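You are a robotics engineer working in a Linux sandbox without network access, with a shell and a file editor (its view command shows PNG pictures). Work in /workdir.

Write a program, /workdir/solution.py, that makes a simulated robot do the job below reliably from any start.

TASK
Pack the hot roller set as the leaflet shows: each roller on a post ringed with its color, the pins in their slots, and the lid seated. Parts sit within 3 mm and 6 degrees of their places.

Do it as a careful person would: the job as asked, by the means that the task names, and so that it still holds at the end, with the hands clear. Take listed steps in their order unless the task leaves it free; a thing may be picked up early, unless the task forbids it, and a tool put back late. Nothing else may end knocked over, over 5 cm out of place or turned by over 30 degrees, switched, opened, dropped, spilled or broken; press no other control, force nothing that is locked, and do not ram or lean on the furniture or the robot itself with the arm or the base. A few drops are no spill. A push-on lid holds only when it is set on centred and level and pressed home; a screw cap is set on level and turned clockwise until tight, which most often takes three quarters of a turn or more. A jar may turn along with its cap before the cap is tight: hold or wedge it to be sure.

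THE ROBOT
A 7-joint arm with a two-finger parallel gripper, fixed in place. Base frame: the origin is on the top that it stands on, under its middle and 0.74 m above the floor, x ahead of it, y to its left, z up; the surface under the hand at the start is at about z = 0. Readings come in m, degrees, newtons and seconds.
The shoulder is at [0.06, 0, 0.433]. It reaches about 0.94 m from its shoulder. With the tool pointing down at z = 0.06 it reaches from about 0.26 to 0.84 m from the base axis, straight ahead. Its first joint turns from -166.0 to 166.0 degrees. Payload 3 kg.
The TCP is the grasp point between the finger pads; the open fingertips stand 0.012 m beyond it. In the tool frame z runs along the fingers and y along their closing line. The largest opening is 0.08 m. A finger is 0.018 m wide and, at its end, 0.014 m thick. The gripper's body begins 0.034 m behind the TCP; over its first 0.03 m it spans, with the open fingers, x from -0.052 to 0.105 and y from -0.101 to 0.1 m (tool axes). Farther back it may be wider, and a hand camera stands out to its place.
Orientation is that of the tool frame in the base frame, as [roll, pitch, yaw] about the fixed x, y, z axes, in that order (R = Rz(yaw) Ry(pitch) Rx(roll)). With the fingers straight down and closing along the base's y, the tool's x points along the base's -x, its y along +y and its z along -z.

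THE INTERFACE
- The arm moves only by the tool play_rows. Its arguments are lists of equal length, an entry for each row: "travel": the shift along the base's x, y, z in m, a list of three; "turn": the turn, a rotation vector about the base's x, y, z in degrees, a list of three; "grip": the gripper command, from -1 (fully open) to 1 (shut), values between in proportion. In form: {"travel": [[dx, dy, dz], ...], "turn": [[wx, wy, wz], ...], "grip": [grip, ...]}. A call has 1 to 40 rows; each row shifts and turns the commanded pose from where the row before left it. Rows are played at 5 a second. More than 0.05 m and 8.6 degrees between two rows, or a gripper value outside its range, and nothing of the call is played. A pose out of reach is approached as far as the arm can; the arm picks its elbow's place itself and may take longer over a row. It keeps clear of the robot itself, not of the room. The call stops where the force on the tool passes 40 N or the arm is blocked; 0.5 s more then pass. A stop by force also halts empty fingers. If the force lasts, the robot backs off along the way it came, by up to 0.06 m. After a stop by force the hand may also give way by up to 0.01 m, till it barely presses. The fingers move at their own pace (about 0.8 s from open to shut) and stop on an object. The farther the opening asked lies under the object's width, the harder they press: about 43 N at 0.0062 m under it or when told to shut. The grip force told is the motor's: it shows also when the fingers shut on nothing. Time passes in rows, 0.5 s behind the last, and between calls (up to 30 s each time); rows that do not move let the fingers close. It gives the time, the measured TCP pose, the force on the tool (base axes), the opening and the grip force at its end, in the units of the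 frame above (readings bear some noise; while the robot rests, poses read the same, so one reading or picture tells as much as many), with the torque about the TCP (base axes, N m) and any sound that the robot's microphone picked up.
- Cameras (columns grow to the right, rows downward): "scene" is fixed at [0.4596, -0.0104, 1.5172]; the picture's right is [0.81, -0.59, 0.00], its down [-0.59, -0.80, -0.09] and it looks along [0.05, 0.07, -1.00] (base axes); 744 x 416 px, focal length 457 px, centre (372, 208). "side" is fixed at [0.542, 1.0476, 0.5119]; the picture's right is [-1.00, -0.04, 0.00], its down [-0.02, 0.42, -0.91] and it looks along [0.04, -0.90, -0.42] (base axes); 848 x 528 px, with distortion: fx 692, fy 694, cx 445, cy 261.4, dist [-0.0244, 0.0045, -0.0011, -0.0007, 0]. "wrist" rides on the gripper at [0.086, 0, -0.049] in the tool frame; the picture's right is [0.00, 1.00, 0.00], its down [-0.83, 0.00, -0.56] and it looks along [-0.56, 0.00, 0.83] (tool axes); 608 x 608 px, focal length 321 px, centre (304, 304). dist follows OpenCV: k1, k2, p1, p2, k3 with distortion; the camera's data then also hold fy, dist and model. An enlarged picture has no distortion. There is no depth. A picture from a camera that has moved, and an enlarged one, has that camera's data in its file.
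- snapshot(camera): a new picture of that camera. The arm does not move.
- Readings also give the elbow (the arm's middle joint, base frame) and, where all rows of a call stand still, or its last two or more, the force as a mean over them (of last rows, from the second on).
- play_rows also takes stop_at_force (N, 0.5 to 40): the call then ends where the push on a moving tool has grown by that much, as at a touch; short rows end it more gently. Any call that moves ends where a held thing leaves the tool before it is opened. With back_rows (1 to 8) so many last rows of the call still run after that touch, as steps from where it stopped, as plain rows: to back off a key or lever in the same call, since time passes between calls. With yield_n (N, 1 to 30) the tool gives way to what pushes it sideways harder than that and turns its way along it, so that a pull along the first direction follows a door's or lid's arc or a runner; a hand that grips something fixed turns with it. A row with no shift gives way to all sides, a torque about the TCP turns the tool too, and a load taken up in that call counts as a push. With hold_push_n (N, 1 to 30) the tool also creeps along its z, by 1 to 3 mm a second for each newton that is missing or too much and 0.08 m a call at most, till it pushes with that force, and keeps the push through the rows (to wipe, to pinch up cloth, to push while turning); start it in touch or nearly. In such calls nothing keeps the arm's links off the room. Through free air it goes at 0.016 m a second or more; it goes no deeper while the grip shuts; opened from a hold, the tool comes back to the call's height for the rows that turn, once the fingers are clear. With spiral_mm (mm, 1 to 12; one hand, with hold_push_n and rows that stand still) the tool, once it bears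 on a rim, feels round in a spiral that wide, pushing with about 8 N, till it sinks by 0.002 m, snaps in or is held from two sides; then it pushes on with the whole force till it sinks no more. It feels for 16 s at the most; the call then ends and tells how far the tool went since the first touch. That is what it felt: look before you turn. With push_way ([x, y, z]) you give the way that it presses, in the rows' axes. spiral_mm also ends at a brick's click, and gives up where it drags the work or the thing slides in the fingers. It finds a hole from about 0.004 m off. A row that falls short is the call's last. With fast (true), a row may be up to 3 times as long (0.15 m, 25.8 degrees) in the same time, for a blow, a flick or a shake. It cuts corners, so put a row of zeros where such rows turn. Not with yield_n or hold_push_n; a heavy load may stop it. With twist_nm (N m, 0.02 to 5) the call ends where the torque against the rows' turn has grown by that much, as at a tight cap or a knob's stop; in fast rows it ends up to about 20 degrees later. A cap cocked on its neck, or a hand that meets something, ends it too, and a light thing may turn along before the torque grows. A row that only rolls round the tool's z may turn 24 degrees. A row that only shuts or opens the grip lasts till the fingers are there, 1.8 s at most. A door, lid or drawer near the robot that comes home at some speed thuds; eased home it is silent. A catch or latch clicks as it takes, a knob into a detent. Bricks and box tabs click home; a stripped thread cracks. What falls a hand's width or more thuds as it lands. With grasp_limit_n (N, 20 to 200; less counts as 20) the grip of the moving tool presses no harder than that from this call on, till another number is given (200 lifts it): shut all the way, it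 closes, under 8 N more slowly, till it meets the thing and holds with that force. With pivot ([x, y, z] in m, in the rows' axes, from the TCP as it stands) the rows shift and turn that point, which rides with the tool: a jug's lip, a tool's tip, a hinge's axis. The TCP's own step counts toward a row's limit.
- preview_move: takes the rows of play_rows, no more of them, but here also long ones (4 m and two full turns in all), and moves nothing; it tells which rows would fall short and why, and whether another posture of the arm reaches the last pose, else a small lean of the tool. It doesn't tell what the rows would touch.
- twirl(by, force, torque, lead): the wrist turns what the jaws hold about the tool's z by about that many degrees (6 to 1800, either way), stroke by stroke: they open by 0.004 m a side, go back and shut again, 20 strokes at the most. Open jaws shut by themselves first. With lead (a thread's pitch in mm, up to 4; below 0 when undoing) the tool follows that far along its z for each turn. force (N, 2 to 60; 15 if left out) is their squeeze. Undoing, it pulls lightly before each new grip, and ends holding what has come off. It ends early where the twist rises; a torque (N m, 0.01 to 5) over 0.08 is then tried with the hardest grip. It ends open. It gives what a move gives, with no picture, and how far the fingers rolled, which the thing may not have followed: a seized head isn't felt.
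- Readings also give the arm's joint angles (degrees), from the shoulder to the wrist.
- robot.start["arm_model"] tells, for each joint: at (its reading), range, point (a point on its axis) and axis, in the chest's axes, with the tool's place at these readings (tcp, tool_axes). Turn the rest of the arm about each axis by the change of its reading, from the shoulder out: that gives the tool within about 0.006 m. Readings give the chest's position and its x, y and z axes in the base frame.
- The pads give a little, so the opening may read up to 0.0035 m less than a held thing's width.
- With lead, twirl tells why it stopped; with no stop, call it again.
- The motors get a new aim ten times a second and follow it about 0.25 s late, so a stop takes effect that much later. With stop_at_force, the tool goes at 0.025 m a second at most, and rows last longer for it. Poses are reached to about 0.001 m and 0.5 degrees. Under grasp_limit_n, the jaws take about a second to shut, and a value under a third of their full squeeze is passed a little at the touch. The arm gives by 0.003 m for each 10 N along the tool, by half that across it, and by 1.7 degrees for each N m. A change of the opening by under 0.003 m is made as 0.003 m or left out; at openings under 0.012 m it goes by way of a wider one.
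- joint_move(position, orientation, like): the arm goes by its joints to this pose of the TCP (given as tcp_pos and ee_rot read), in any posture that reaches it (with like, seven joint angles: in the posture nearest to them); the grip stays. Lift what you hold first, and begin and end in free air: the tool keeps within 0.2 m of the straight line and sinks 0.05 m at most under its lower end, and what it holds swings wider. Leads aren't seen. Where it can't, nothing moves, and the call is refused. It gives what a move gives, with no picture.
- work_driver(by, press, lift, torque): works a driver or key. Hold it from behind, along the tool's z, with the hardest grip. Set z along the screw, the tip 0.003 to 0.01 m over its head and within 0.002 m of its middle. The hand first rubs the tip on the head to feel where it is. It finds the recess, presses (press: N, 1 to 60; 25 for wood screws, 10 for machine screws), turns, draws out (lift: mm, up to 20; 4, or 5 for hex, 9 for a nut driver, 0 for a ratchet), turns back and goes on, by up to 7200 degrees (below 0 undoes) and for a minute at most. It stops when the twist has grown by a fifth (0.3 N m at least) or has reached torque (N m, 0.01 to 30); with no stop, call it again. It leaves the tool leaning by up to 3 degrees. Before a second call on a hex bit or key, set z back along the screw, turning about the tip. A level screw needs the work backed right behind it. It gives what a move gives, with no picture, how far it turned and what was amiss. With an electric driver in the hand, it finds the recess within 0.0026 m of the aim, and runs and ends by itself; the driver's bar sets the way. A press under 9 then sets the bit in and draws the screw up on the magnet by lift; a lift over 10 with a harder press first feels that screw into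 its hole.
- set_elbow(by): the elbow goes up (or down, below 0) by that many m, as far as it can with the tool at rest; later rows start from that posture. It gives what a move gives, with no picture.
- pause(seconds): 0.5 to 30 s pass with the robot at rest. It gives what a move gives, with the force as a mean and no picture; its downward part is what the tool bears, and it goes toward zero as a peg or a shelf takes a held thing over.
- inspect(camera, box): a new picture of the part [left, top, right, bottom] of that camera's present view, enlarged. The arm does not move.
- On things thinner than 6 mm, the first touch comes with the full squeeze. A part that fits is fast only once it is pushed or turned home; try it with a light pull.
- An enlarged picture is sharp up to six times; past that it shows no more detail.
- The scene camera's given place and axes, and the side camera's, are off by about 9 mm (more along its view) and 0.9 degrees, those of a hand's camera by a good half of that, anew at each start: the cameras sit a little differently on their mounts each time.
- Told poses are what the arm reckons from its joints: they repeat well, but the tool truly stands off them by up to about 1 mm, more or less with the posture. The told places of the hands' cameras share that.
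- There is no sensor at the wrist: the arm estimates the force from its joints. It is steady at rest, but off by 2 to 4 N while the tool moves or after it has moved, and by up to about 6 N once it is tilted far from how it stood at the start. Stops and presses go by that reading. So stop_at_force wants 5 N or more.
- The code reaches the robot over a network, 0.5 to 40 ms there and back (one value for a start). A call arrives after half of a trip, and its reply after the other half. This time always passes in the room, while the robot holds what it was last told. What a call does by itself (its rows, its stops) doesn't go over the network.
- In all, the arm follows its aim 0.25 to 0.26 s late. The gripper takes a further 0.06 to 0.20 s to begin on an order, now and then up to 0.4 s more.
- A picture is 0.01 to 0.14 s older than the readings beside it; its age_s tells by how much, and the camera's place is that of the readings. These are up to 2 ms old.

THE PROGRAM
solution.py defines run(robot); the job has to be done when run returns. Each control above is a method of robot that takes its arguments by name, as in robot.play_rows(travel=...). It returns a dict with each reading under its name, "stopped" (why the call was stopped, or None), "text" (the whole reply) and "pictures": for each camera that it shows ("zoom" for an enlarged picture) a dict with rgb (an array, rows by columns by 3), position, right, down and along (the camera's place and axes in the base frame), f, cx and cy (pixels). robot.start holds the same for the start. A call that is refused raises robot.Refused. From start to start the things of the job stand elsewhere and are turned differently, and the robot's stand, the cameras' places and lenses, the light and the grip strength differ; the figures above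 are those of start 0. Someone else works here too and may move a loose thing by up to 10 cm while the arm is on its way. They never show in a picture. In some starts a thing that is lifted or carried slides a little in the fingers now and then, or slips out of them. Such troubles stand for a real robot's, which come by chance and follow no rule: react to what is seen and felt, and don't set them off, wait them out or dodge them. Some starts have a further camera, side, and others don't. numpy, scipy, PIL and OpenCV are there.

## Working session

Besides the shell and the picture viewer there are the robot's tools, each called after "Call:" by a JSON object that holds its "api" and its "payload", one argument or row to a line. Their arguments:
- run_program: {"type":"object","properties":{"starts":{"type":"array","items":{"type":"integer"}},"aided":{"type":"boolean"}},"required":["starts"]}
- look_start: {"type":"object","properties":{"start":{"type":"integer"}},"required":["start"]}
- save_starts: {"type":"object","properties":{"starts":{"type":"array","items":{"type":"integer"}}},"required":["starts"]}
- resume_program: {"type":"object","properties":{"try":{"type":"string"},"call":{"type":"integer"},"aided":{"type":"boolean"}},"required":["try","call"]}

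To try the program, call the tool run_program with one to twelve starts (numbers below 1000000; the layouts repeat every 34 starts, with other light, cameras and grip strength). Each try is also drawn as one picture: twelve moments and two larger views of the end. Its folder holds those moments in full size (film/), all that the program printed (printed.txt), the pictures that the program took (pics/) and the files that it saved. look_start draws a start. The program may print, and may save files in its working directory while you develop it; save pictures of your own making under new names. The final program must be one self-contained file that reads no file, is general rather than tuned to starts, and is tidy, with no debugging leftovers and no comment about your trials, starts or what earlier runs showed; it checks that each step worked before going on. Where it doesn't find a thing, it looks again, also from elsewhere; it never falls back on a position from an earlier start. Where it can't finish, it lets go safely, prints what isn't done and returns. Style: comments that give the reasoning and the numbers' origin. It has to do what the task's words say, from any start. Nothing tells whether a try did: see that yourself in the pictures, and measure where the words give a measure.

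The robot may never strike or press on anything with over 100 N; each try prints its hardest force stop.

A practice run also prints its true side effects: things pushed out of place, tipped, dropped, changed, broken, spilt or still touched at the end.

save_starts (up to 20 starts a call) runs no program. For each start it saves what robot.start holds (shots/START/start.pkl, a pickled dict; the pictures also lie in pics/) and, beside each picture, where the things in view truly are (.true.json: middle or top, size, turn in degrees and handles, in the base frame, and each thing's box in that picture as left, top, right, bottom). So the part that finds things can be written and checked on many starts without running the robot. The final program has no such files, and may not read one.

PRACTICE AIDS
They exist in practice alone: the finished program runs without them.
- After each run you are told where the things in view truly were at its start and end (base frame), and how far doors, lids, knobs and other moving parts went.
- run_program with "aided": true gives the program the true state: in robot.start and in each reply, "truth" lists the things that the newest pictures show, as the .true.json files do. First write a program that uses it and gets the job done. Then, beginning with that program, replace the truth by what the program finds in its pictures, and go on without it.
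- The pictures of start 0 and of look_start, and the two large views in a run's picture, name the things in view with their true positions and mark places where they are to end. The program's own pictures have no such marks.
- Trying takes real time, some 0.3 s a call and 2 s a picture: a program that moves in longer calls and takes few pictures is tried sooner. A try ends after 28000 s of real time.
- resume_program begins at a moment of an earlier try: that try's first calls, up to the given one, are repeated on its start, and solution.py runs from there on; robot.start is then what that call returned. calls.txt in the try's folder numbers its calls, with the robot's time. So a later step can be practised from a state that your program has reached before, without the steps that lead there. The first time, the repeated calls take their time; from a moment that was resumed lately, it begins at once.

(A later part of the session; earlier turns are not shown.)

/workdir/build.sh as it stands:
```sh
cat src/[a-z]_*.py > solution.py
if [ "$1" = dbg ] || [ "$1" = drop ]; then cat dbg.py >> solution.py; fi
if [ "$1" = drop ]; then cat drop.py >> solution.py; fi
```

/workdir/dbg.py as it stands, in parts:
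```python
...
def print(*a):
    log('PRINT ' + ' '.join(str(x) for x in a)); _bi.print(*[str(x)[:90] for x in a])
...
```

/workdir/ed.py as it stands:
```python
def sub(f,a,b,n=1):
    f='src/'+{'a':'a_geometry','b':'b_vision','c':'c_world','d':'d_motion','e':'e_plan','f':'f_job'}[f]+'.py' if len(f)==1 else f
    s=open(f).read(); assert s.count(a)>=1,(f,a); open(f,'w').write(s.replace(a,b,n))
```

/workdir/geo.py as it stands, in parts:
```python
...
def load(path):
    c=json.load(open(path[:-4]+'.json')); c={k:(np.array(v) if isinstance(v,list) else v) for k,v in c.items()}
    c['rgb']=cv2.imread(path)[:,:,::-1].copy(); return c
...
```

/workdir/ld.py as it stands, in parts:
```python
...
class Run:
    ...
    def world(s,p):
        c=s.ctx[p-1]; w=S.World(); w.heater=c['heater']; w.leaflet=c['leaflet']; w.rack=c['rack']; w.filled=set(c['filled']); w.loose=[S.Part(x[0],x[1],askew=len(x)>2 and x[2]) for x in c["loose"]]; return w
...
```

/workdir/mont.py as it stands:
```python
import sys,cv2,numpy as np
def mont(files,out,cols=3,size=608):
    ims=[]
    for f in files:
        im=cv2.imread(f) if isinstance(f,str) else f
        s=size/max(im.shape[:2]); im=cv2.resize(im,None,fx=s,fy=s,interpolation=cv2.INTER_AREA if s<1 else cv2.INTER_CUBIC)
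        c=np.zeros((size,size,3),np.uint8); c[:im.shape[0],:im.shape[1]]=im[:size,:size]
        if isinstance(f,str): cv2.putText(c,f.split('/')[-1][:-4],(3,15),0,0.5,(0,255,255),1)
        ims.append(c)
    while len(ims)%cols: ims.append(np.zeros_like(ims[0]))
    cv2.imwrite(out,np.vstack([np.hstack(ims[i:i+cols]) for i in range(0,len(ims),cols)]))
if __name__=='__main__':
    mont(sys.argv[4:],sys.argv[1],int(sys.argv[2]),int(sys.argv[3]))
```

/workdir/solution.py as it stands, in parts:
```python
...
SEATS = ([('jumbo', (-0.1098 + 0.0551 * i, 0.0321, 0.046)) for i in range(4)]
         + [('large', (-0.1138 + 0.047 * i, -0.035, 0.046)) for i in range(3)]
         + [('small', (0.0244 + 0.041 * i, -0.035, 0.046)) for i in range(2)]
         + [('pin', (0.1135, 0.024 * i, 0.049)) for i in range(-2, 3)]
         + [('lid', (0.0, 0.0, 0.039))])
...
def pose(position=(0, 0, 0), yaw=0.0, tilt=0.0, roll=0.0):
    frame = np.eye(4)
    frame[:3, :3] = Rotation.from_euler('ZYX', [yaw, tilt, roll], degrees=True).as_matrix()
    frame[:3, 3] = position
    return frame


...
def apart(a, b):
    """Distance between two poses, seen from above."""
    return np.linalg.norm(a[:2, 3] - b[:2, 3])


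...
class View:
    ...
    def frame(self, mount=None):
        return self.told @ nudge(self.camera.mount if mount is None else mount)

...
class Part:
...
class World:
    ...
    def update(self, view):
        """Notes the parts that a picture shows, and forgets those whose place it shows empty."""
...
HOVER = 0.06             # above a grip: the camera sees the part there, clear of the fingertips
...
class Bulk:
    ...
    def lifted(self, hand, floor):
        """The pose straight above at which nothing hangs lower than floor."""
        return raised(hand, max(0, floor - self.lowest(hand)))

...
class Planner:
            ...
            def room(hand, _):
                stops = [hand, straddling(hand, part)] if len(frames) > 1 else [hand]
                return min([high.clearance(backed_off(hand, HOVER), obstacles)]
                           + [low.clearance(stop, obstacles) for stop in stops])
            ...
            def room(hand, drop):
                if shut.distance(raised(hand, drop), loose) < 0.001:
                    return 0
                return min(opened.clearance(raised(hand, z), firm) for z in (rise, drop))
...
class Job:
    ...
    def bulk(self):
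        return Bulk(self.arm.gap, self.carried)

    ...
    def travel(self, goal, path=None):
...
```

Call:
{"api": "run_program", "payload": {
  "starts": [209,210,216,207,211,214]
}}

```text
start 209: the program ran to its end; ended at 825 s after 541 calls; force stops 0; side effects: none; picture: runs/062_start209/film.png
truly, at the start (base frame, m): roller heater middle [0.451, -0.24, 0.046], turned 178.0 degrees; jumbo roller middle [-0.008, -0.31, 0.031], turned -31.0 degrees; jumbo roller middle [0.106, -0.385, 0.031], turned 7.0 degrees; jumbo roller middle [0.27, -0.386, 0.031], turned 153.0 degrees; jumbo roller middle [0.225, -0.288, 0.031], turned 132.0 degrees; large roller middle [0.373, -0.046, 0.031], turned 144.0 degrees; large roller middle [0.289, -0.102, 0.031], turned -144.0 degrees; large roller middle [0.466, -0.071, 0.031], turned 101.0 degrees; small roller middle [0.086, -0.268, 0.031], turned 8.0 degrees; small roller middle [0.167, -0.211, 0.031], turned -176.0 degrees; roller pin middle [0.673, -0.176, 0.035], turned -158.0 degrees; roller pin middle [0.684, -0.204, 0.035], turned -158.0 degrees; roller pin middle [0.695, -0.232, 0.035], turned -158.0 degrees; roller pin middle [0.705, -0.256, 0.035], turned -158.0 degrees; roller pin middle [0.717, -0.284, 0.035], turned -158.0 degrees; roller lid middle [0.889, -0.155, 0.051], turned 75.0 degrees
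truly, at the end (base frame, m): roller heater middle [0.451, -0.24, 0.046], turned 178.0 degrees; jumbo roller middle [0.449, -0.272, 0.077], turned 43.0 degrees; jumbo roller middle [0.505, -0.274, 0.077], turned 49.0 degrees; jumbo roller middle [0.559, -0.276, 0.077], turned -165.0 degrees; jumbo roller middle [0.395, -0.27, 0.077], turned 160.0 degrees; large roller middle [0.566, -0.209, 0.077], turned 157.0 degrees; large roller middle [0.52, -0.208, 0.077], turned -131.0 degrees; large roller middle [0.472, -0.206, 0.077], turned 98.0 degrees; small roller middle [0.387, -0.203, 0.077], turned 37.0 degrees; small roller middle [0.428, -0.205, 0.077], turned -149.0 degrees; roller pin middle [0.34, -0.189, 0.08], turned 178.0 degrees; roller pin middle [0.339, -0.213, 0.08], turned 178.0 degrees; roller pin middle [0.337, -0.259, 0.08], turned 178.0 degrees; roller pin middle [0.337, -0.283, 0.08], turned -2.0 degrees; roller pin middle [0.338, -0.237, 0.08], turned 178.0 degrees; roller lid middle [0.45, -0.241, 0.09], turned -2.0 degrees
Setback: the pin slipped out of the fingers.
426 pin 10 [ 0.587 -0.118  0.003] [-0.  1.  0.] [166. -25.   0.] [ 0.337 -0.221  0.101] [-92.  57.  -0.] 0
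Setback: the pin slipped out of the fingers.
Setback: a pin is not to be seen.
658 pin rake [ 0.719 -0.243  0.029] [-0.03 -0.91 -0.42] [165.  15.   0.] [ 0.72  -0.039  0.026] [165.  15.   0.] 208
744 pin 13 [ 0.656 -0.05   0.003] [-0.  1.  0.] [16. 30.  0.] [ 0.335 -0.298  0.101] [ 88. -60.   0.] 6
Done: all rollers and pins are packed and the lid is seated.

start 210: the program ran to its end; ended at 1139 s after 650 calls; force stops 0; side effects: none; picture: runs/062_start210/film.png
truly, at the start (base frame, m): roller heater middle [0.138, 0.317, 0.046], turned 177.0 degrees; jumbo roller middle [0.317, 0.015, 0.031], turned 82.0 degrees; jumbo roller middle [0.372, 0.1, 0.031], turned -146.0 degrees; jumbo roller middle [0.495, 0.054, 0.031], turned 14.0 degrees; jumbo roller middle [0.189, 0.165, 0.031], turned -27.0 degrees; large roller middle [0.568, -0.004, 0.031], turned -118.0 degrees; large roller middle [0.482, -0.18, 0.031], turned -93.0 degrees; large roller middle [0.257, -0.093, 0.031], turned 47.0 degrees; small roller middle [0.442, 0.225, 0.031], turned -124.0 degrees; small roller middle [0.368, 0.337, 0.031], turned 128.0 degrees; roller pin middle [0.107, 0.493, 0.035], turned -112.0 degrees; roller pin middle [0.135, 0.482, 0.035], turned -112.0 degrees; roller pin middle [0.162, 0.471, 0.035], turned -112.0 degrees; roller pin middle [0.187, 0.461, 0.035], turned -112.0 degrees; roller pin middle [0.215, 0.45, 0.035], turned -112.0 degrees; roller lid middle [0.401, 0.747, 0.051], turned -92.0 degrees
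truly, at the end (base frame, m): roller heater middle [0.138, 0.317, 0.046], turned 177.0 degrees; jumbo roller middle [0.247, 0.279, 0.077], turned 139.0 degrees; jumbo roller middle [0.191, 0.282, 0.077], turned -149.0 degrees; jumbo roller middle [0.137, 0.285, 0.077], turned 132.0 degrees; jumbo roller middle [0.082, 0.288, 0.077], turned 120.0 degrees; large roller middle [0.16, 0.35, 0.077], turned -105.0 degrees; large roller middle [0.207, 0.348, 0.077], turned -66.0 degrees; large roller middle [0.254, 0.346, 0.077], turned 163.0 degrees; small roller middle [0.117, 0.353, 0.077], turned -21.0 degrees; small roller middle [0.076, 0.355, 0.077], turned -130.0 degrees; roller pin middle [0.023, 0.276, 0.08], turned -3.0 degrees; roller pin middle [0.027, 0.345, 0.08], turned 177.0 degrees; roller pin middle [0.026, 0.324, 0.08], turned 177.0 degrees; roller pin middle [0.025, 0.3, 0.08], turned 177.0 degrees; roller pin middle [0.176, 0.409, 0.003], turned -92.0 degrees; roller lid middle [0.401, 0.747, 0.051], turned -92.0 degrees
Setback: the pin slipped out of the fingers.
Setback: the pin slipped out of the fingers.
596 pin rake [0.067 0.46  0.003] [-0.  1.  0.] [-105.    0.    0.] [-0.022  0.549  0.018] [-105.    0.    0.] 212
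687 pin 10 [-0.062  0.585  0.003] [-0.  1.  0.] [138. -25.   0.] [0.027 0.36  0.1  ] [87. 65. -0.] 5
Setback: no grip leaves room for the pin.
Setback: no grip leaves room for the pin.
Setback: no grip leaves room for the pin.
Setback: no grip leaves room for the pin.
Setback: no grip leaves room for the pin.
Setback: no grip leaves room for the pin.
Setback: no grip leaves room for the pin.
Setback: no grip leaves room for the pin.
Setback: no grip leaves room for the pin.
Setback: no grip leaves room for the pin.
Setback: no grip leaves room for the pin.
Setback: no grip leaves room for the pin.
Not done; still to be packed: 1 x pin, 1 x lid.

start 216: the program ran to its end; ended at 1224 s after 777 calls; force stops 0; side effects: none; picture: runs/062_start216/film.png
truly, at the start (base frame, m): roller heater middle [0.397, -0.333, 0.046], turned -95.0 degrees; jumbo roller middle [0.32, -0.781, 0.031], turned 27.0 degrees; jumbo roller middle [0.389, -0.659, 0.031], turned -46.0 degrees; jumbo roller middle [0.512, -0.537, 0.031], turned 31.0 degrees; jumbo roller middle [0.134, -0.757, 0.031], turned 157.0 degrees; large roller middle [0.223, -0.349, 0.031], turned -133.0 degrees; large roller middle [0.133, -0.608, 0.031], turned -54.0 degrees; large roller middle [0.23, -0.456, 0.031], turned -179.0 degrees; small roller middle [0.157, -0.442, 0.031], turned -70.0 degrees; small roller middle [0.479, -0.672, 0.031], turned 12.0 degrees; roller pin middle [0.147, -0.206, 0.035], turned -83.0 degrees; roller pin middle [0.177, -0.202, 0.035], turned -83.0 degrees; roller pin middle [0.207, -0.198, 0.035], turned -83.0 degrees; roller pin middle [0.233, -0.195, 0.035], turned -83.0 degrees; roller pin middle [0.263, -0.191, 0.035], turned -83.0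 degrees; roller lid middle [0.328, 0.085, 0.051], turned -25.0 degrees
truly, at the end (base frame, m): roller heater middle [0.397, -0.333, 0.046], turned -95.0 degrees; jumbo roller middle [0.438, -0.227, 0.077], turned 67.0 degrees; jumbo roller middle [0.434, -0.282, 0.077], turned -51.0 degrees; jumbo roller middle [0.424, -0.391, 0.077], turned -4.0 degrees; jumbo roller middle [0.428, -0.336, 0.077], turned 168.0 degrees; large roller middle [0.372, -0.217, 0.077], turned -123.0 degrees; large roller middle [0.368, -0.264, 0.077], turned -58.0 degrees; large roller middle [0.364, -0.31, 0.077], turned 160.0 degrees; small roller middle [0.36, -0.354, 0.077], turned -74.0 degrees; small roller middle [0.357, -0.395, 0.077], turned 7.0 degrees; roller pin middle [0.06, -0.56, 0.003], turned -20.0 degrees; roller pin middle [0.338, -0.442, 0.08], turned -95.0 degrees; roller pin middle [0.362, -0.444, 0.08], turned -95.0 degrees; roller pin middle [0.387, -0.447, 0.08], turned -95.0 degrees; roller pin middle [0.412, -0.448, 0.08], turned -95.0 degrees; roller lid middle [0.328, 0.085, 0.051], turned -25.0 degrees
Setback: the pin slipped out of the fingers.
514 pin 9 [ 0.209 -0.31   0.003] [-0.  1.  0.] [11. 15.  0.] [ 0.332 -0.442  0.099] [ -5. -67.   0.] 5
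Setback: the pin slipped out of the fingers.
594 pin rake [ 0.238 -0.405  0.003] [-0.  1.  0.] [0. 0. 0.] [ 0.192 -0.363  0.018] [0. 0. 0.] 222
678 pin None [ 0.157 -0.405  0.003] [-0.  1.  0.] [-130.    0.    0.] [ 0.107 -0.375  0.014] [-104.    0.    0.] 1
728 pin None [ 0.095 -0.424  0.003] [-0.  1.  0.] [-104.    0.    0.] [ 0.116 -0.455  0.014] [-104.    0.    0.] 1
Setback: the pin slipped out of the fingers.
777 pin None [ 0.168 -0.534 -0.003] [-0.06  0.98  0.19] [-50. -14.   4.] [ 0.123 -0.538  0.016] [-104.  -25.    0.] 1
835 pin None [ 0.112 -0.586  0.003] [-0.  1.  0.] [-103.    0.    0.] [ 0.132 -0.614  0.014] [-104.    0.    0.] 1
892 pin None [ 0.12  -0.667  0.003] [-0.  1.  0.] [-104.    0.    0.] [ 0.068 -0.618  0.013] [-110.    0.    0.] 1
947 pin None [ 0.049 -0.669  0.003] [-0.  1.  0.] [-110.    0.    0.] [ 0.068 -0.578  0.013] [-110.    0.    0.] 1
1000 pin None [ 0.048 -0.629  0.003] [-0.  1.  0.] [-112.    0.    0.] [ 0.068 -0.538  0.013] [-110.    0.    0.] 1
1055 pin None [ 0.049 -0.589  0.003] [-0.  1.  0.] [-110.    0.    0.] [ 0.068 -0.618  0.013] [-110.    0.    0.] 1
1110 pin None [ 0.049 -0.67   0.003] [-0.  1.  0.] [-111.    0.    0.] [ 0.068 -0.578  0.013] [-110.    0.    0.] 1
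1164 pin None [ 0.05  -0.631  0.003] [-0.  1.  0.] [-110.    0.    0.] [ 0.068 -0.538  0.013] [-110.    0.    0.] 1
Not done; still to be packed: 1 x pin, 1 x lid.

start 207: the program ran to its end; ended at 942 s after 583 calls; force stops 0; side effects: none; picture: runs/062_start207/film.png
truly, at the start (base frame, m): roller heater middle [0.393, 0.244, 0.046], turned 83.0 degrees; jumbo roller middle [0.21, -0.202, 0.031], turned -71.0 degrees; jumbo roller middle [0.252, 0.339, 0.031], turned 156.0 degrees; jumbo roller middle [0.191, 0.266, 0.031], turned 5.0 degrees; jumbo roller middle [0.193, -0.015, 0.031], turned 131.0 degrees; large roller middle [0.271, 0.005, 0.031], turned -131.0 degrees; large roller middle [0.334, -0.09, 0.031], turned -42.0 degrees; large roller middle [0.382, -0.022, 0.031], turned -171.0 degrees; small roller middle [0.14, 0.347, 0.031], turned -140.0 degrees; small roller middle [0.273, -0.108, 0.031], turned 6.0 degrees; roller pin middle [0.31, 0.464, 0.035], turned -87.0 degrees; roller pin middle [0.34, 0.466, 0.035], turned -87.0 degrees; roller pin middle [0.37, 0.467, 0.035], turned -87.0 degrees; roller pin middle [0.397, 0.469, 0.035], turned -87.0 degrees; roller pin middle [0.427, 0.471, 0.035], turned -87.0 degrees; roller lid middle [0.313, 0.712, 0.051], turned -70.0 degrees
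truly, at the end (base frame, m): roller heater middle [0.393, 0.244, 0.046], turned 83.0 degrees; jumbo roller middle [0.368, 0.302, 0.077], turned 26.0 degrees; jumbo roller middle [0.349, 0.139, 0.077], turned 103.0 degrees; jumbo roller middle [0.362, 0.248, 0.077], turned -139.0 degrees; jumbo roller middle [0.355, 0.193, 0.077], turned 49.0 degrees; large roller middle [0.414, 0.126, 0.077], turned -108.0 degrees; large roller middle [0.426, 0.22, 0.077], turned 56.0 degrees; large roller middle [0.42, 0.173, 0.077], turned -73.0 degrees; small roller middle [0.436, 0.305, 0.077], turned 155.0 degrees; small roller middle [0.431, 0.264, 0.077], turned 90.0 degrees; roller pin middle [0.456, 0.351, 0.08], turned -97.0 degrees; roller pin middle [0.546, 0.188, 0.011], turned 3.0 degrees; roller pin middle [0.432, 0.353, 0.08], turned -97.0 degrees; roller pin middle [0.408, 0.356, 0.08], turned -97.0 degrees; roller pin middle [0.381, 0.359, 0.08], turned -97.0 degrees; roller lid middle [0.313, 0.712, 0.051], turned -70.0 degrees
Setback: the pin slipped out of the fingers.
Setback: the pin slipped out of the fingers.
Setback: no grip leaves room for the pin.
Setback: no grip leaves room for the pin.
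Setback: no grip leaves room for the pin.
Setback: no grip leaves room for the pin.
Setback: no grip leaves room for the pin.
Setback: no grip leaves room for the pin.
Setback: no grip leaves room for the pin.
Setback: no grip leaves room for the pin.
Setback: no grip leaves room for the pin.
Setback: no grip leaves room for the pin.
Setback: no grip leaves room for the pin.
Setback: no grip leaves room for the pin.
Not done; still to be packed: 1 x pin, 1 x lid.

start 211: the program ran to its end; ended at 997 s after 622 calls; force stops 0; side effects: none; picture: runs/062_start211/film.png
truly, at the start (base frame, m): roller heater middle [0.382, 0.033, 0.046], turned 38.0 degrees; jumbo roller middle [0.174, -0.198, 0.031], turned 171.0 degrees; jumbo roller middle [0.184, -0.074, 0.031], turned 19.0 degrees; jumbo roller middle [0.248, -0.172, 0.031], turned -37.0 degrees; jumbo roller middle [0.108, -0.37, 0.031], turned 111.0 degrees; large roller middle [0.224, -0.249, 0.031], turned -108.0 degrees; large roller middle [0.278, -0.279, 0.031], turned -35.0 degrees; large roller middle [0.341, -0.238, 0.031], turned 11.0 degrees; small roller middle [0.328, -0.45, 0.031], turned -143.0 degrees; small roller middle [0.301, -0.385, 0.031], turned -33.0 degrees; roller pin middle [0.513, 0.194, 0.035], turned -133.0 degrees; roller pin middle [0.536, 0.174, 0.035], turned -133.0 degrees; roller pin middle [0.558, 0.154, 0.035], turned -133.0 degrees; roller pin middle [0.577, 0.135, 0.035], turned -133.0 degrees; roller pin middle [0.599, 0.115, 0.035], turned -133.0 degrees; roller lid middle [0.722, 0.258, 0.051], turned -6.0 degrees
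truly, at the end (base frame, m): roller heater middle [0.382, 0.033, 0.046], turned 38.0 degrees; jumbo roller middle [0.32, 0.025, 0.077], turned -152.0 degrees; jumbo roller middle [0.406, 0.092, 0.077], turned 56.0 degrees; jumbo roller middle [0.363, 0.058, 0.077], turned 30.0 degrees; jumbo roller middle [0.276, -0.009, 0.077], turned -167.0 degrees; large roller middle [0.388, -0.007, 0.077], turned -26.0 degrees; large roller middle [0.314, -0.064, 0.077], turned 2.0 degrees; large roller middle [0.351, -0.036, 0.077], turned 94.0 degrees; small roller middle [0.456, 0.045, 0.077], turned -90.0 degrees; small roller middle [0.422, 0.02, 0.077], turned 38.0 degrees; roller pin middle [0.487, 0.082, 0.08], turned -142.0 degrees; roller pin middle [0.456, 0.122, 0.08], turned -142.0 degrees; roller pin middle [0.443, 0.139, 0.08], turned -142.0 degrees; roller pin middle [0.543, 0.132, 0.024], turned -44.0 degrees; roller pin middle [0.473, 0.102, 0.08], turned -142.0 degrees; roller lid middle [0.722, 0.258, 0.051], turned -6.0 degrees
Setback: the pin slipped out of the fingers.
Setback: the fingers did not get hold of the pin.
Setback: the pin slipped out of the fingers.
Setback: no grip leaves room for the pin.
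Setback: no grip leaves room for the pin.
Setback: no grip leaves room for the pin.
Setback: no grip leaves room for the pin.
Setback: no grip leaves room for the pin.
Setback: no grip leaves room for the pin.
Setback: no grip leaves room for the pin.
Setback: no grip leaves room for the pin.
Setback: no grip leaves room for the pin.
Setback: no grip leaves room for the pin.
Setback: no grip leaves room for the pin.
Setback: no grip leaves room for the pin.
Not done; still to be packed: 1 x pin, 1 x lid.

start 214: the program ran to its end; ended at 1195 s after 712 calls; force stops 2, the hardest at 57 N; side effects: none; picture: runs/062_start214/film.png
truly, at the start (base frame, m): roller heater middle [0.217, 0.521, 0.046], turned 179.0 degrees; jumbo roller middle [0.198, 0.195, 0.031], turned 4.0 degrees; jumbo roller middle [0.313, 0.148, 0.031], turned 95.0 degrees; jumbo roller middle [0.301, 0.278, 0.031], turned -108.0 degrees; jumbo roller middle [0.225, -0.031, 0.031], turned 67.0 degrees; large roller middle [0.056, 0.356, 0.031], turned 13.0 degrees; large roller middle [0.292, 0.207, 0.031], turned 62.0 degrees; large roller middle [0.355, 0.07, 0.031], turned 101.0 degrees; small roller middle [0.385, 0.351, 0.031], turned 87.0 degrees; small roller middle [0.427, -0.025, 0.031], turned -154.0 degrees; roller pin middle [0.11, 0.668, 0.035], turned -82.0 degrees; roller pin middle [0.14, 0.672, 0.035], turned -82.0 degrees; roller pin middle [0.169, 0.676, 0.035], turned -82.0 degrees; roller pin middle [0.196, 0.68, 0.035], turned -82.0 degrees; roller pin middle [0.226, 0.684, 0.035], turned -82.0 degrees; roller lid middle [0.221, 0.836, 0.051], turned -3.0 degrees
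truly, at the end (base frame, m): roller heater middle [0.216, 0.521, 0.046], turned 179.0 degrees; jumbo roller middle [0.161, 0.49, 0.077], turned 77.0 degrees; jumbo roller middle [0.326, 0.487, 0.077], turned 79.0 degrees; jumbo roller middle [0.216, 0.489, 0.077], turned -50.0 degrees; jumbo roller middle [0.27, 0.488, 0.077], turned -9.0 degrees; large roller middle [0.33, 0.554, 0.077], turned -64.0 degrees; large roller middle [0.283, 0.555, 0.077], turned 61.0 degrees; large roller middle [0.236, 0.556, 0.077], turned 101.0 degrees; small roller middle [0.151, 0.557, 0.077], turned 176.0 degrees; small roller middle [0.193, 0.556, 0.077], turned -15.0 degrees; roller pin middle [0.103, 0.571, 0.08], turned -1.0 degrees; roller pin middle [0.103, 0.523, 0.08], turned -1.0 degrees; roller pin middle [0.104, 0.499, 0.08], turned -1.0 degrees; roller pin middle [0.104, 0.547, 0.08], turned -1.0 degrees; roller pin middle [0.102, 0.473, 0.08], turned -1.0 degrees; roller lid middle [0.216, 0.522, 0.09], turned 179.0 degrees
Setback: the pin slipped out of the fingers.
Setback: the pin slipped out of the fingers.
612 lid None [0.221 0.837 0.   ] [0. 0. 1.] [ 87. -20.  -0.] [0.378 0.032 0.1  ] [ 87. -20.   0.] 8
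667 pin None [0.098 0.692 0.003] [-0.  1.  0.] [95.  0.  0.] [0.276 0.311 0.014] [-146.    0.    0.] 1
714 pin None [0.32  0.343 0.003] [-0.  1.  0.] [36.  0.  0.] [ 0.426 -0.202  0.014] [-50.   0.   0.] 1
Setback: the pin slipped out of the fingers.
758 pin 11 [0.27  0.161 0.003] [-0.  1.  0.] [30. 45.  0.] [0.103 0.529 0.107] [-91. -37.   0.] -3
Setback: no grip leaves room for the pin.
838 pin rake [0.193 0.616 0.003] [-0.  1.  0.] [-90. -30.   0.] [-0.059  0.643  0.021] [-90. -30.   0.] 205
931 pin None [-0.018  0.641  0.038] [-0.02 -0.77 -0.63] [ 3.  6. -1.] [ 0.599 -0.153  0.016] [-108.   45.    0.] -3
Setback: the arm did not arrive.
1068 pin 13 [ 0.582 -0.205  0.003] [-0.  1.  0.] [72. 45.  0.] [0.102 0.468 0.107] [ 89. -37.   0.] -1
Done: all rollers and pins are packed and the lid is seated.
```

```bash
cd /workdir; ls runs/062_start214 | head; grep -n -i -E "stop|force" runs/062_start214/calls.txt | grep -v -i "stop_at_force" | head -20; sed -n 1,3p runs/062_start214/calls.txt | cut -c1-300
```

```text
calls.txt
film
film.png
pics
printed.txt
solution.py
1 1.1 s play_rows
2 1.1 s preview_move
3 4.9 s play_rows
```

```bash
cd /workdir && awk '{ $1=""; $2=""; $3=""; print }' runs/062_start214/calls.txt | sort | uniq -c | sort -rn | head -20; echo; awk '$2>830 && $2<1080' runs/062_start214/calls.txt | grep -v preview_move | tr '\n' ';' | cut -c1-5000; ls runs/062_start214/pics | tail -40 | tr '\n' ' '
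```

```text
    378    play_rows
    187    preview_move
    117    snapshot
     23    set_elbow
      4    joint_move
      3    pause

539 833.3 s play_rows;540 833.3 s snapshot;542 836.9 s play_rows;543 838.0 s set_elbow;544 838.0 s snapshot;547 855.7 s play_rows;549 858.4 s play_rows;550 866.9 s play_rows;551 868.3 s play_rows;552 876.8 s play_rows;553 885.4 s play_rows;554 893.9 s play_rows;555 902.4 s play_rows;556 910.9 s play_rows;557 911.6 s play_rows;558 914.7 s play_rows;560 917.4 s play_rows;561 917.4 s snapshot;563 919.0 s play_rows;564 920.1 s set_elbow;565 920.1 s snapshot;567 923.7 s play_rows;568 923.7 s snapshot;570 927.3 s play_rows;571 927.3 s snapshot;573 930.9 s play_rows;574 930.9 s snapshot;577 939.4 s play_rows;579 941.3 s play_rows;580 941.3 s snapshot;581 942.3 s play_rows;582 943.2 s play_rows;583 948.9 s play_rows;584 949.8 s play_rows;585 951.7 s play_rows;586 952.6 s play_rows;588 960.8 s play_rows;589 961.8 s set_elbow;590 961.8 s snapshot;591 962.8 s play_rows;592 966.9 s play_rows;593 968.2 s play_rows;594 969.5 s play_rows;595 970.6 s play_rows;597 973.5 s play_rows;598 974.8 s set_elbow;599 974.8 s snapshot;601 976.4 s play_rows;602 976.4 s snapshot;604 980.0 s play_rows;605 980.0 s snapshot;607 983.6 s play_rows;608 983.6 s snapshot;610 986.7 s play_rows;612 991.8 s play_rows;613 991.8 s snapshot;615 995.7 s play_rows;617 997.4 s play_rows;619 1024.0 s play_rows;620 1025.5 s play_rows;621 1025.5 s snapshot;623 1035.2 s play_rows;624 1035.2 s snapshot;626 1053.6 s play_rows;627 1053.6 s snapshot;629 1057.5 s play_rows;630 1057.5 s snapshot;632 1061.3 s play_rows;633 1062.6 s set_elbow;634 1062.6 s snapshot;636 1066.4 s play_rows;637 1067.6 s set_elbow;638 1067.6 s snapshot;656 1076.0 s play_rows;
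643_wrist.json 643_wrist.png 653_wrist.json 653_wrist.png 656_wrist.json 656_wrist.png 659_wrist.json 659_wrist.png 662_wrist.json 662_wrist.png 667_wrist.json 667_wrist.png 676_wrist.json 676_wrist.png 679_wrist.json 679_wrist.png 682_wrist.json 682_wrist.png 685_wrist.json 685_wrist.png 689_wrist.json 689_wrist.png 693_wrist.json 693_wrist.png 715_wrist.json 715_wrist.png 724_wrist.json 724_wrist.png 731_wrist.json 731_wrist.png 744_wrist.json 744_wrist.png 750_wrist.json 750_wrist.png 759_wrist.json 759_wrist.png 765_wrist.json 765_wrist.png 768_wrist.json 768_wrist.png 
```

View /workdir/runs/062_start214/film.png

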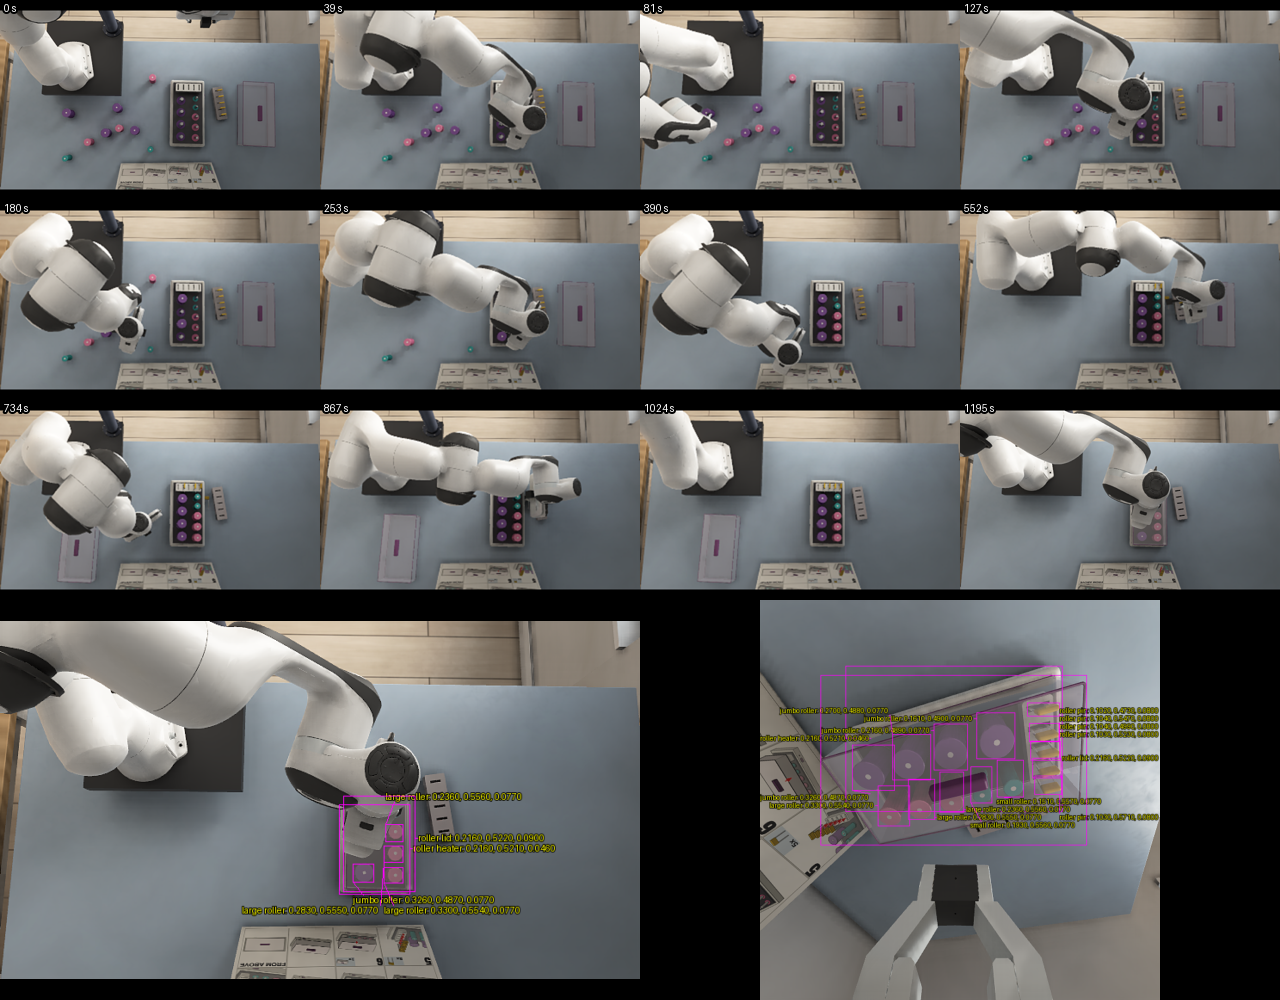

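```bash
cd /workdir && python3 - <<'E'
import json,glob
fs=sorted(glob.glob('runs/062_start214/pics/*_wrist.json'))
print(json.load(open(fs[-30])).keys())
for f in fs[-36:-8]:
    d=json.load(open(f)); print(f.split('/')[-1], d.get('time_s'), [round(x,3) for x in d['position']], [round(x,2) for x in d['along']])
E
```

```text
dict_keys(['position', 'right', 'down', 'along', 'f', 'cx', 'cy', 'age_s'])
547_wrist.json None [0.423, 0.264, 0.25] [-0.45, -0.33, -0.83]
554_wrist.json None [0.296, 0.177, 0.175] [-0.16, -0.1, -0.98]
566_wrist.json None [0.105, 0.628, 0.164] [-0.02, -0.95, -0.32]
572_wrist.json None [0.104, 0.629, 0.163] [-0.01, -0.95, -0.32]
575_wrist.json None [0.092, 0.387, 0.27] [0.05, 0.56, -0.83]
582_wrist.json None [0.13, 0.559, 0.249] [0.07, 0.56, -0.83]
585_wrist.json None [0.003, 0.629, 0.25] [0.56, -0.06, -0.83]
588_wrist.json None [0.12, 0.476, 0.249] [0.07, 0.56, -0.82]
591_wrist.json None [0.272, 0.595, 0.249] [-0.56, 0.07, -0.83]
595_wrist.json None [0.155, 0.747, 0.25] [-0.08, -0.56, -0.83]
614_wrist.json None [-0.071, 0.699, 0.249] [0.1, -0.55, -0.83]
618_wrist.json None [-0.086, 0.781, 0.25] [0.1, -0.56, -0.83]
621_wrist.json None [0.072, 0.673, 0.25] [-0.55, -0.11, -0.83]
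624_wrist.json None [-0.036, 0.514, 0.249] [-0.11, 0.55, -0.83]
627_wrist.json None [-0.196, 0.622, 0.249] [0.56, 0.1, -0.83]
633_wrist.json None [-0.148, 0.637, 0.133] [0.47, 0.01, -0.88]
643_wrist.json None [0.608, -0.129, 0.171] [0.06, 0.18, -0.98]
653_wrist.json None [0.616, -0.092, 0.25] [-0.15, -0.54, -0.83]
656_wrist.json None [0.636, -0.014, 0.25] [-0.15, -0.54, -0.83]
659_wrist.json None [0.47, -0.11, 0.249] [0.54, -0.15, -0.83]
662_wrist.json None [0.566, -0.277, 0.249] [0.14, 0.54, -0.83]
667_wrist.json None [0.616, -0.21, 0.328] [-0.16, 0.55, -0.82]
676_wrist.json None [0.059, -0.341, 0.441] [0.0, -0.45, -0.89]
679_wrist.json None [0.23, -0.296, 0.44] [0.22, -0.39, -0.9]
682_wrist.json None [0.609, -0.04, 0.249] [-0.18, -0.53, -0.83]
685_wrist.json None [0.436, -0.126, 0.25] [0.53, -0.18, -0.83]
689_wrist.json None [0.522, -0.299, 0.25] [0.18, 0.53, -0.83]
693_wrist.json None [0.694, -0.214, 0.249] [-0.53, 0.18, -0.83]
```

```bash
cd /workdir && P=runs/062_start214/pics; python3 mont.py pics/m214.png 3 420 $P/653_wrist.png $P/656_wrist.png $P/659_wrist.png $P/662_wrist.png $P/667_wrist.png $P/693_wrist.png; awk '$2>968 && $2<1030' runs/062_start214/calls.txt | tr '\n' ';'; ls runs/062_start214/film
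```

```text
593 968.2 s play_rows;594 969.5 s play_rows;595 970.6 s play_rows;596 970.6 s preview_move;597 973.5 s play_rows;598 974.8 s set_elbow;599 974.8 s snapshot;600 974.9 s preview_move;601 976.4 s play_rows;602 976.4 s snapshot;603 976.5 s preview_move;604 980.0 s play_rows;605 980.0 s snapshot;606 980.1 s preview_move;607 983.6 s play_rows;608 983.6 s snapshot;609 983.7 s preview_move;610 986.7 s play_rows;611 986.7 s preview_move;612 991.8 s play_rows;613 991.8 s snapshot;614 991.9 s preview_move;615 995.7 s play_rows;616 995.7 s preview_move;617 997.4 s play_rows;618 997.4 s preview_move;619 1024.0 s play_rows;620 1025.5 s play_rows;621 1025.5 s snapshot;622 1025.6 s preview_move;00_0s.png
01_39s.png
02_81s.png
03_127s.png
04_180s.png
05_253s.png
06_390s.png
07_552s.png
08_734s.png
09_867s.png
10_1024s.png
11_1195s.png
```

View /workdir/pics/m214.png

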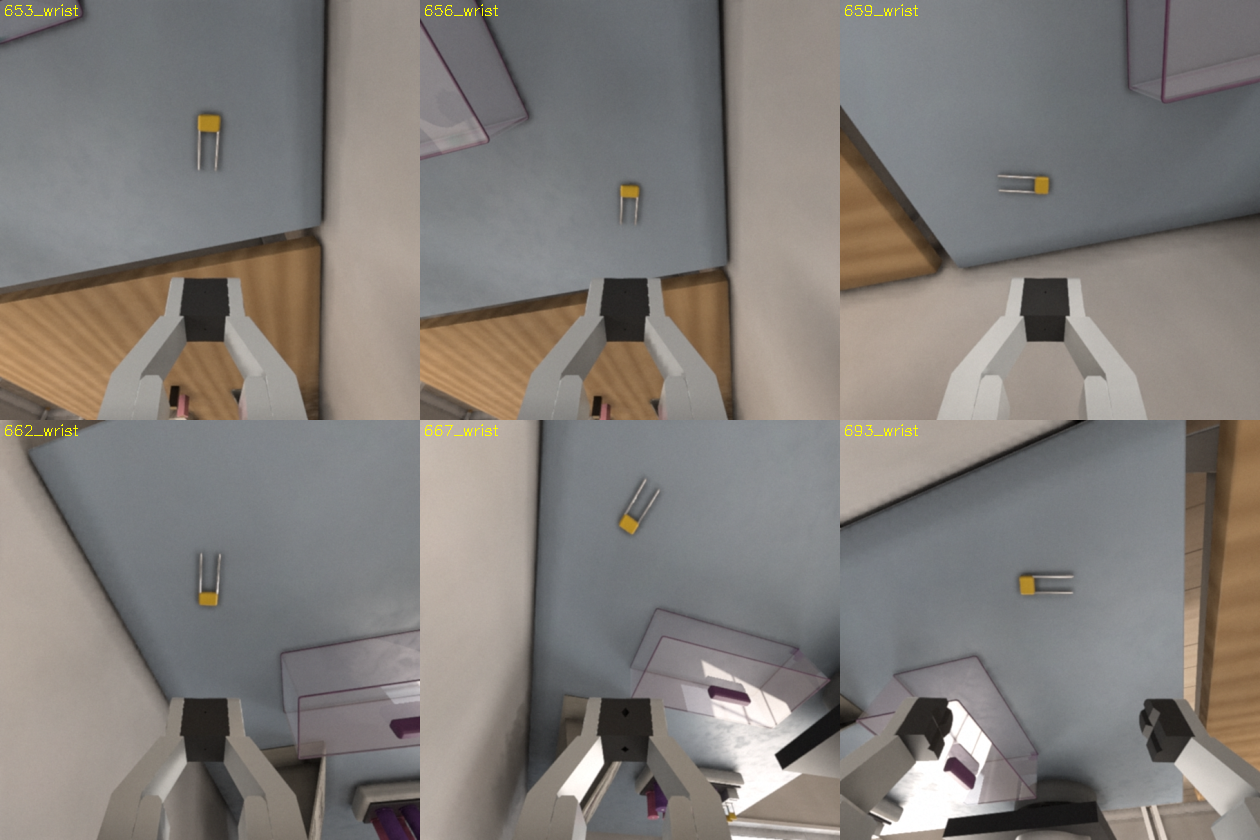

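```bash
cd /workdir && python3 - <<'E'
import json,glob,numpy as np,cv2
out=[]
for run,p in (('062_start207',(0.546,0.188,0.011)),('062_start210',(0.176,0.409,0.003)),('062_start211',(0.543,0.132,0.024))):
    for f in sorted(glob.glob(f'runs/{run}/pics/*_wrist.json'),key=lambda s:int(s.split('/')[-1].split('_')[0]))[-4:][::2]:
        d=json.load(open(f)); v=np.array(p)-d['position']; z=v@d['along']
        u,w=int(d['cx']+d['f']*(v@d['right'])/z),int(d['cy']+d['f']*(v@d['down'])/z)
        im=cv2.imread(f[:-4]+'png'); im=cv2.copyMakeBorder(im,200,200,200,200,cv2.BORDER_CONSTANT)
        out.append(cv2.resize(im[w+50:w+350,u+50:u+350],(400,400)))
cv2.imwrite('pics/m62.png',np.vstack([np.hstack(out[0::2]),np.hstack(out[1::2])]))
E
```

```text
(no output)
```

View /workdir/pics/m62.png

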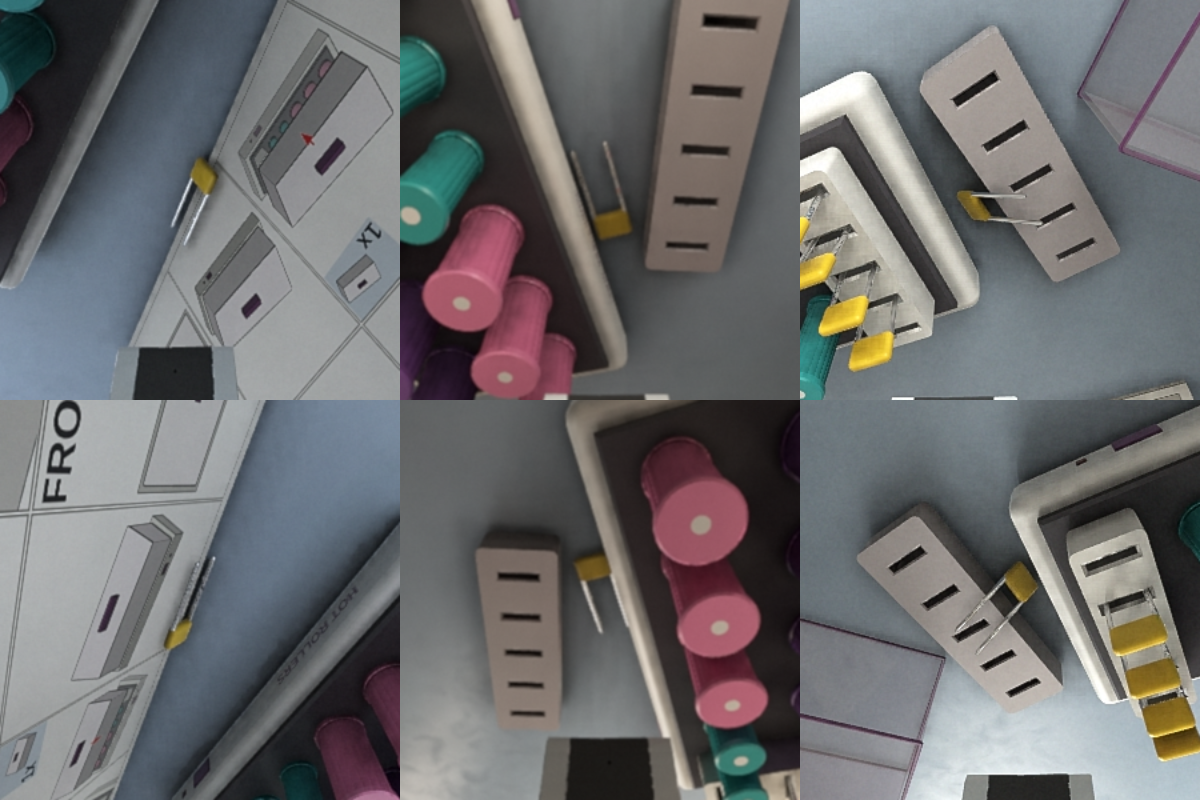

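```bash
cd /workdir && PYTHONPATH=/workdir python3 - <<'E'
from ed import sub
sub('c', """        self.filled = set()                  # indices into SEATS
""", """        self.filled = set()                  # indices into SEATS
        self.field = np.zeros((1, 2), np.float32)            # outline round the things as set out
""")
sub('c', """    def obstacles(self, but=()):
""", """    def mark_field(self):
        frames = [pose(), self.heater] + [part.frame for part in self.loose]
        self.field = cv2.convexHull(np.float32([frame[:2, 3] for frame in frames]))

    def is_afield(self, point):
        \"\"\"Walls aren't measured: only among the things as set out is the hand sure of room.\"\"\"
        return cv2.pointPolygonTest(self.field, (float(point[0]), float(point[1])), True) < -0.03

    def obstacles(self, but=()):
""")
sub('e', """        for spot in sorted(spots, key=lambda spot: apart(spot, part.frame)):
""", """        spots.sort(key=lambda spot: (self.world.is_afield(spot[:2, 3]), apart(spot, part.frame)))
        for spot in spots:
""")
sub('f', """            world.update(view)
        self.planner.table =""", """            world.update(view)
        world.mark_field()
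        self.planner.table =""")
sub('f', """        turns = (-90, 0, 90, 180)
        for turn in turns if""", """        self.arm.wary |= world.is_afield(point)
        turns = (-90, 0, 90, 180)
        for turn in turns if""")
sub('f', """        if plan.seat is None:
            self.travel(self.bulk.lifted(goal, HOVER))
""", """        if plan.seat is None:
            self.arm.wary |= world.is_afield(goal[:2, 3])
            self.travel(self.bulk.lifted(goal, HOVER))
""")
sub('d', "# after a bump: every move is slow and ends at a touch", "# a bump or a wall is likely: go slowly, stop at a touch")
E
sh build.sh; awk 'length>100' solution.py; cat ld.py | sed -n '/class Plain/,$p' | head -50; python3 - <<'E'
import solution as S, numpy as np
w=S.World(); print(w.is_afield((0.3,0.1)), w.is_afield((0,0.01)))
w.heater=S.pose((0.217,0.521,0)); w.loose=[S.Part('pin',S.pose((x,y,0))) for x,y in ((.427,-.025),(.385,.351),(.221,.836),(.056,.356),(.225,-.031))]
w.mark_field(); print([w.is_afield(p) for p in ((.582,-.205),(.3,.2),(.43,.0),(-.018,.641))])
E
```

```text
        self.wary = False                    # a bump or a wall is likely: go slowly, stop at a touch
class Plain:
    """A run without ctx.pkl: hand poses from the camera's files; survey replayed."""
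    def __init__(s,d):
        s.d=d if d.startswith('runs') else 'runs/'+d; s.fs=sorted(glob.glob(s.d+'/pics/*_wrist.png'),key=lambda f:int(f.split('/')[-1].split('_')[0]))[1:]; s.cam=S.Camera()
    def view(s,p,gap=0.08):
        pic=load(s.fs[p-1]); r,dn,al=(np.array(pic[k],float) for k in ('right','down','along'))
        y=r/np.linalg.norm(r); x=0.83*dn+0.56*al; x-=x@y*y; x/=np.linalg.norm(x); H=np.eye(4); H[:3,:3]=np.c_[x,y,np.cross(x,y)]
        H[:3,3]=np.array(pic['position'])-H[:3,:3]@S.CAMERA
        return S.View(s.cam,pic,H,gap)
    def survey(s):
        vs=[s.view(p) for p in range(1,8)]; s.cam.balance(vs,[S.apply(v.hand,FING) for v in vs]); [v.develop() for v in vs]
        w=s.w=S.World(); h=S.find_heater(vs,set()); s.cv=[s.view(p) for p in range(8,12)]
        w.heater,s.share=S.fit(s.cv,S.heater_shape(set()),h,S.ON_TABLE,reaches=(40,30,22,14,10,7,5,3,2,2),calibrate=True)
        s.w0=s.cam.white.copy(); blk=S.apply(w.heater,BLK); s.cam.balance(s.cv,[blk[v.shows(blk)] for v in s.cv])
        [v.develop() for v in vs+s.cv]; w.leaflet=S.find_leaflet(vs,w.heater); s.vs=vs
        return w
FING=S.lattice([-0.005],np.array([-1,1])*0.058,np.linspace(0.012,0.022,20)); BLK=S.lattice(np.linspace(.104,.123,5),np.linspace(-.036,.036,4),[.072])
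True False
[True, False, False, True]
```

```bash
cd /workdir && PYTHONPATH=/workdir python3 - <<'E'
from ed import sub
sub('d', "# a bump or a wall is likely: go slowly, stop at a touch", "# after a bump or near a wall: slow, stopped by touch")
E
sh build.sh; awk 'length>100' solution.py; python3 -m pyflakes solution.py 2>&1 | head; cp solution.py cand_063.py; cat cand_063.py drop3.py > solution.py; python3 -c "import solution"
```

```text
python3.13: No module named pyflakes
```

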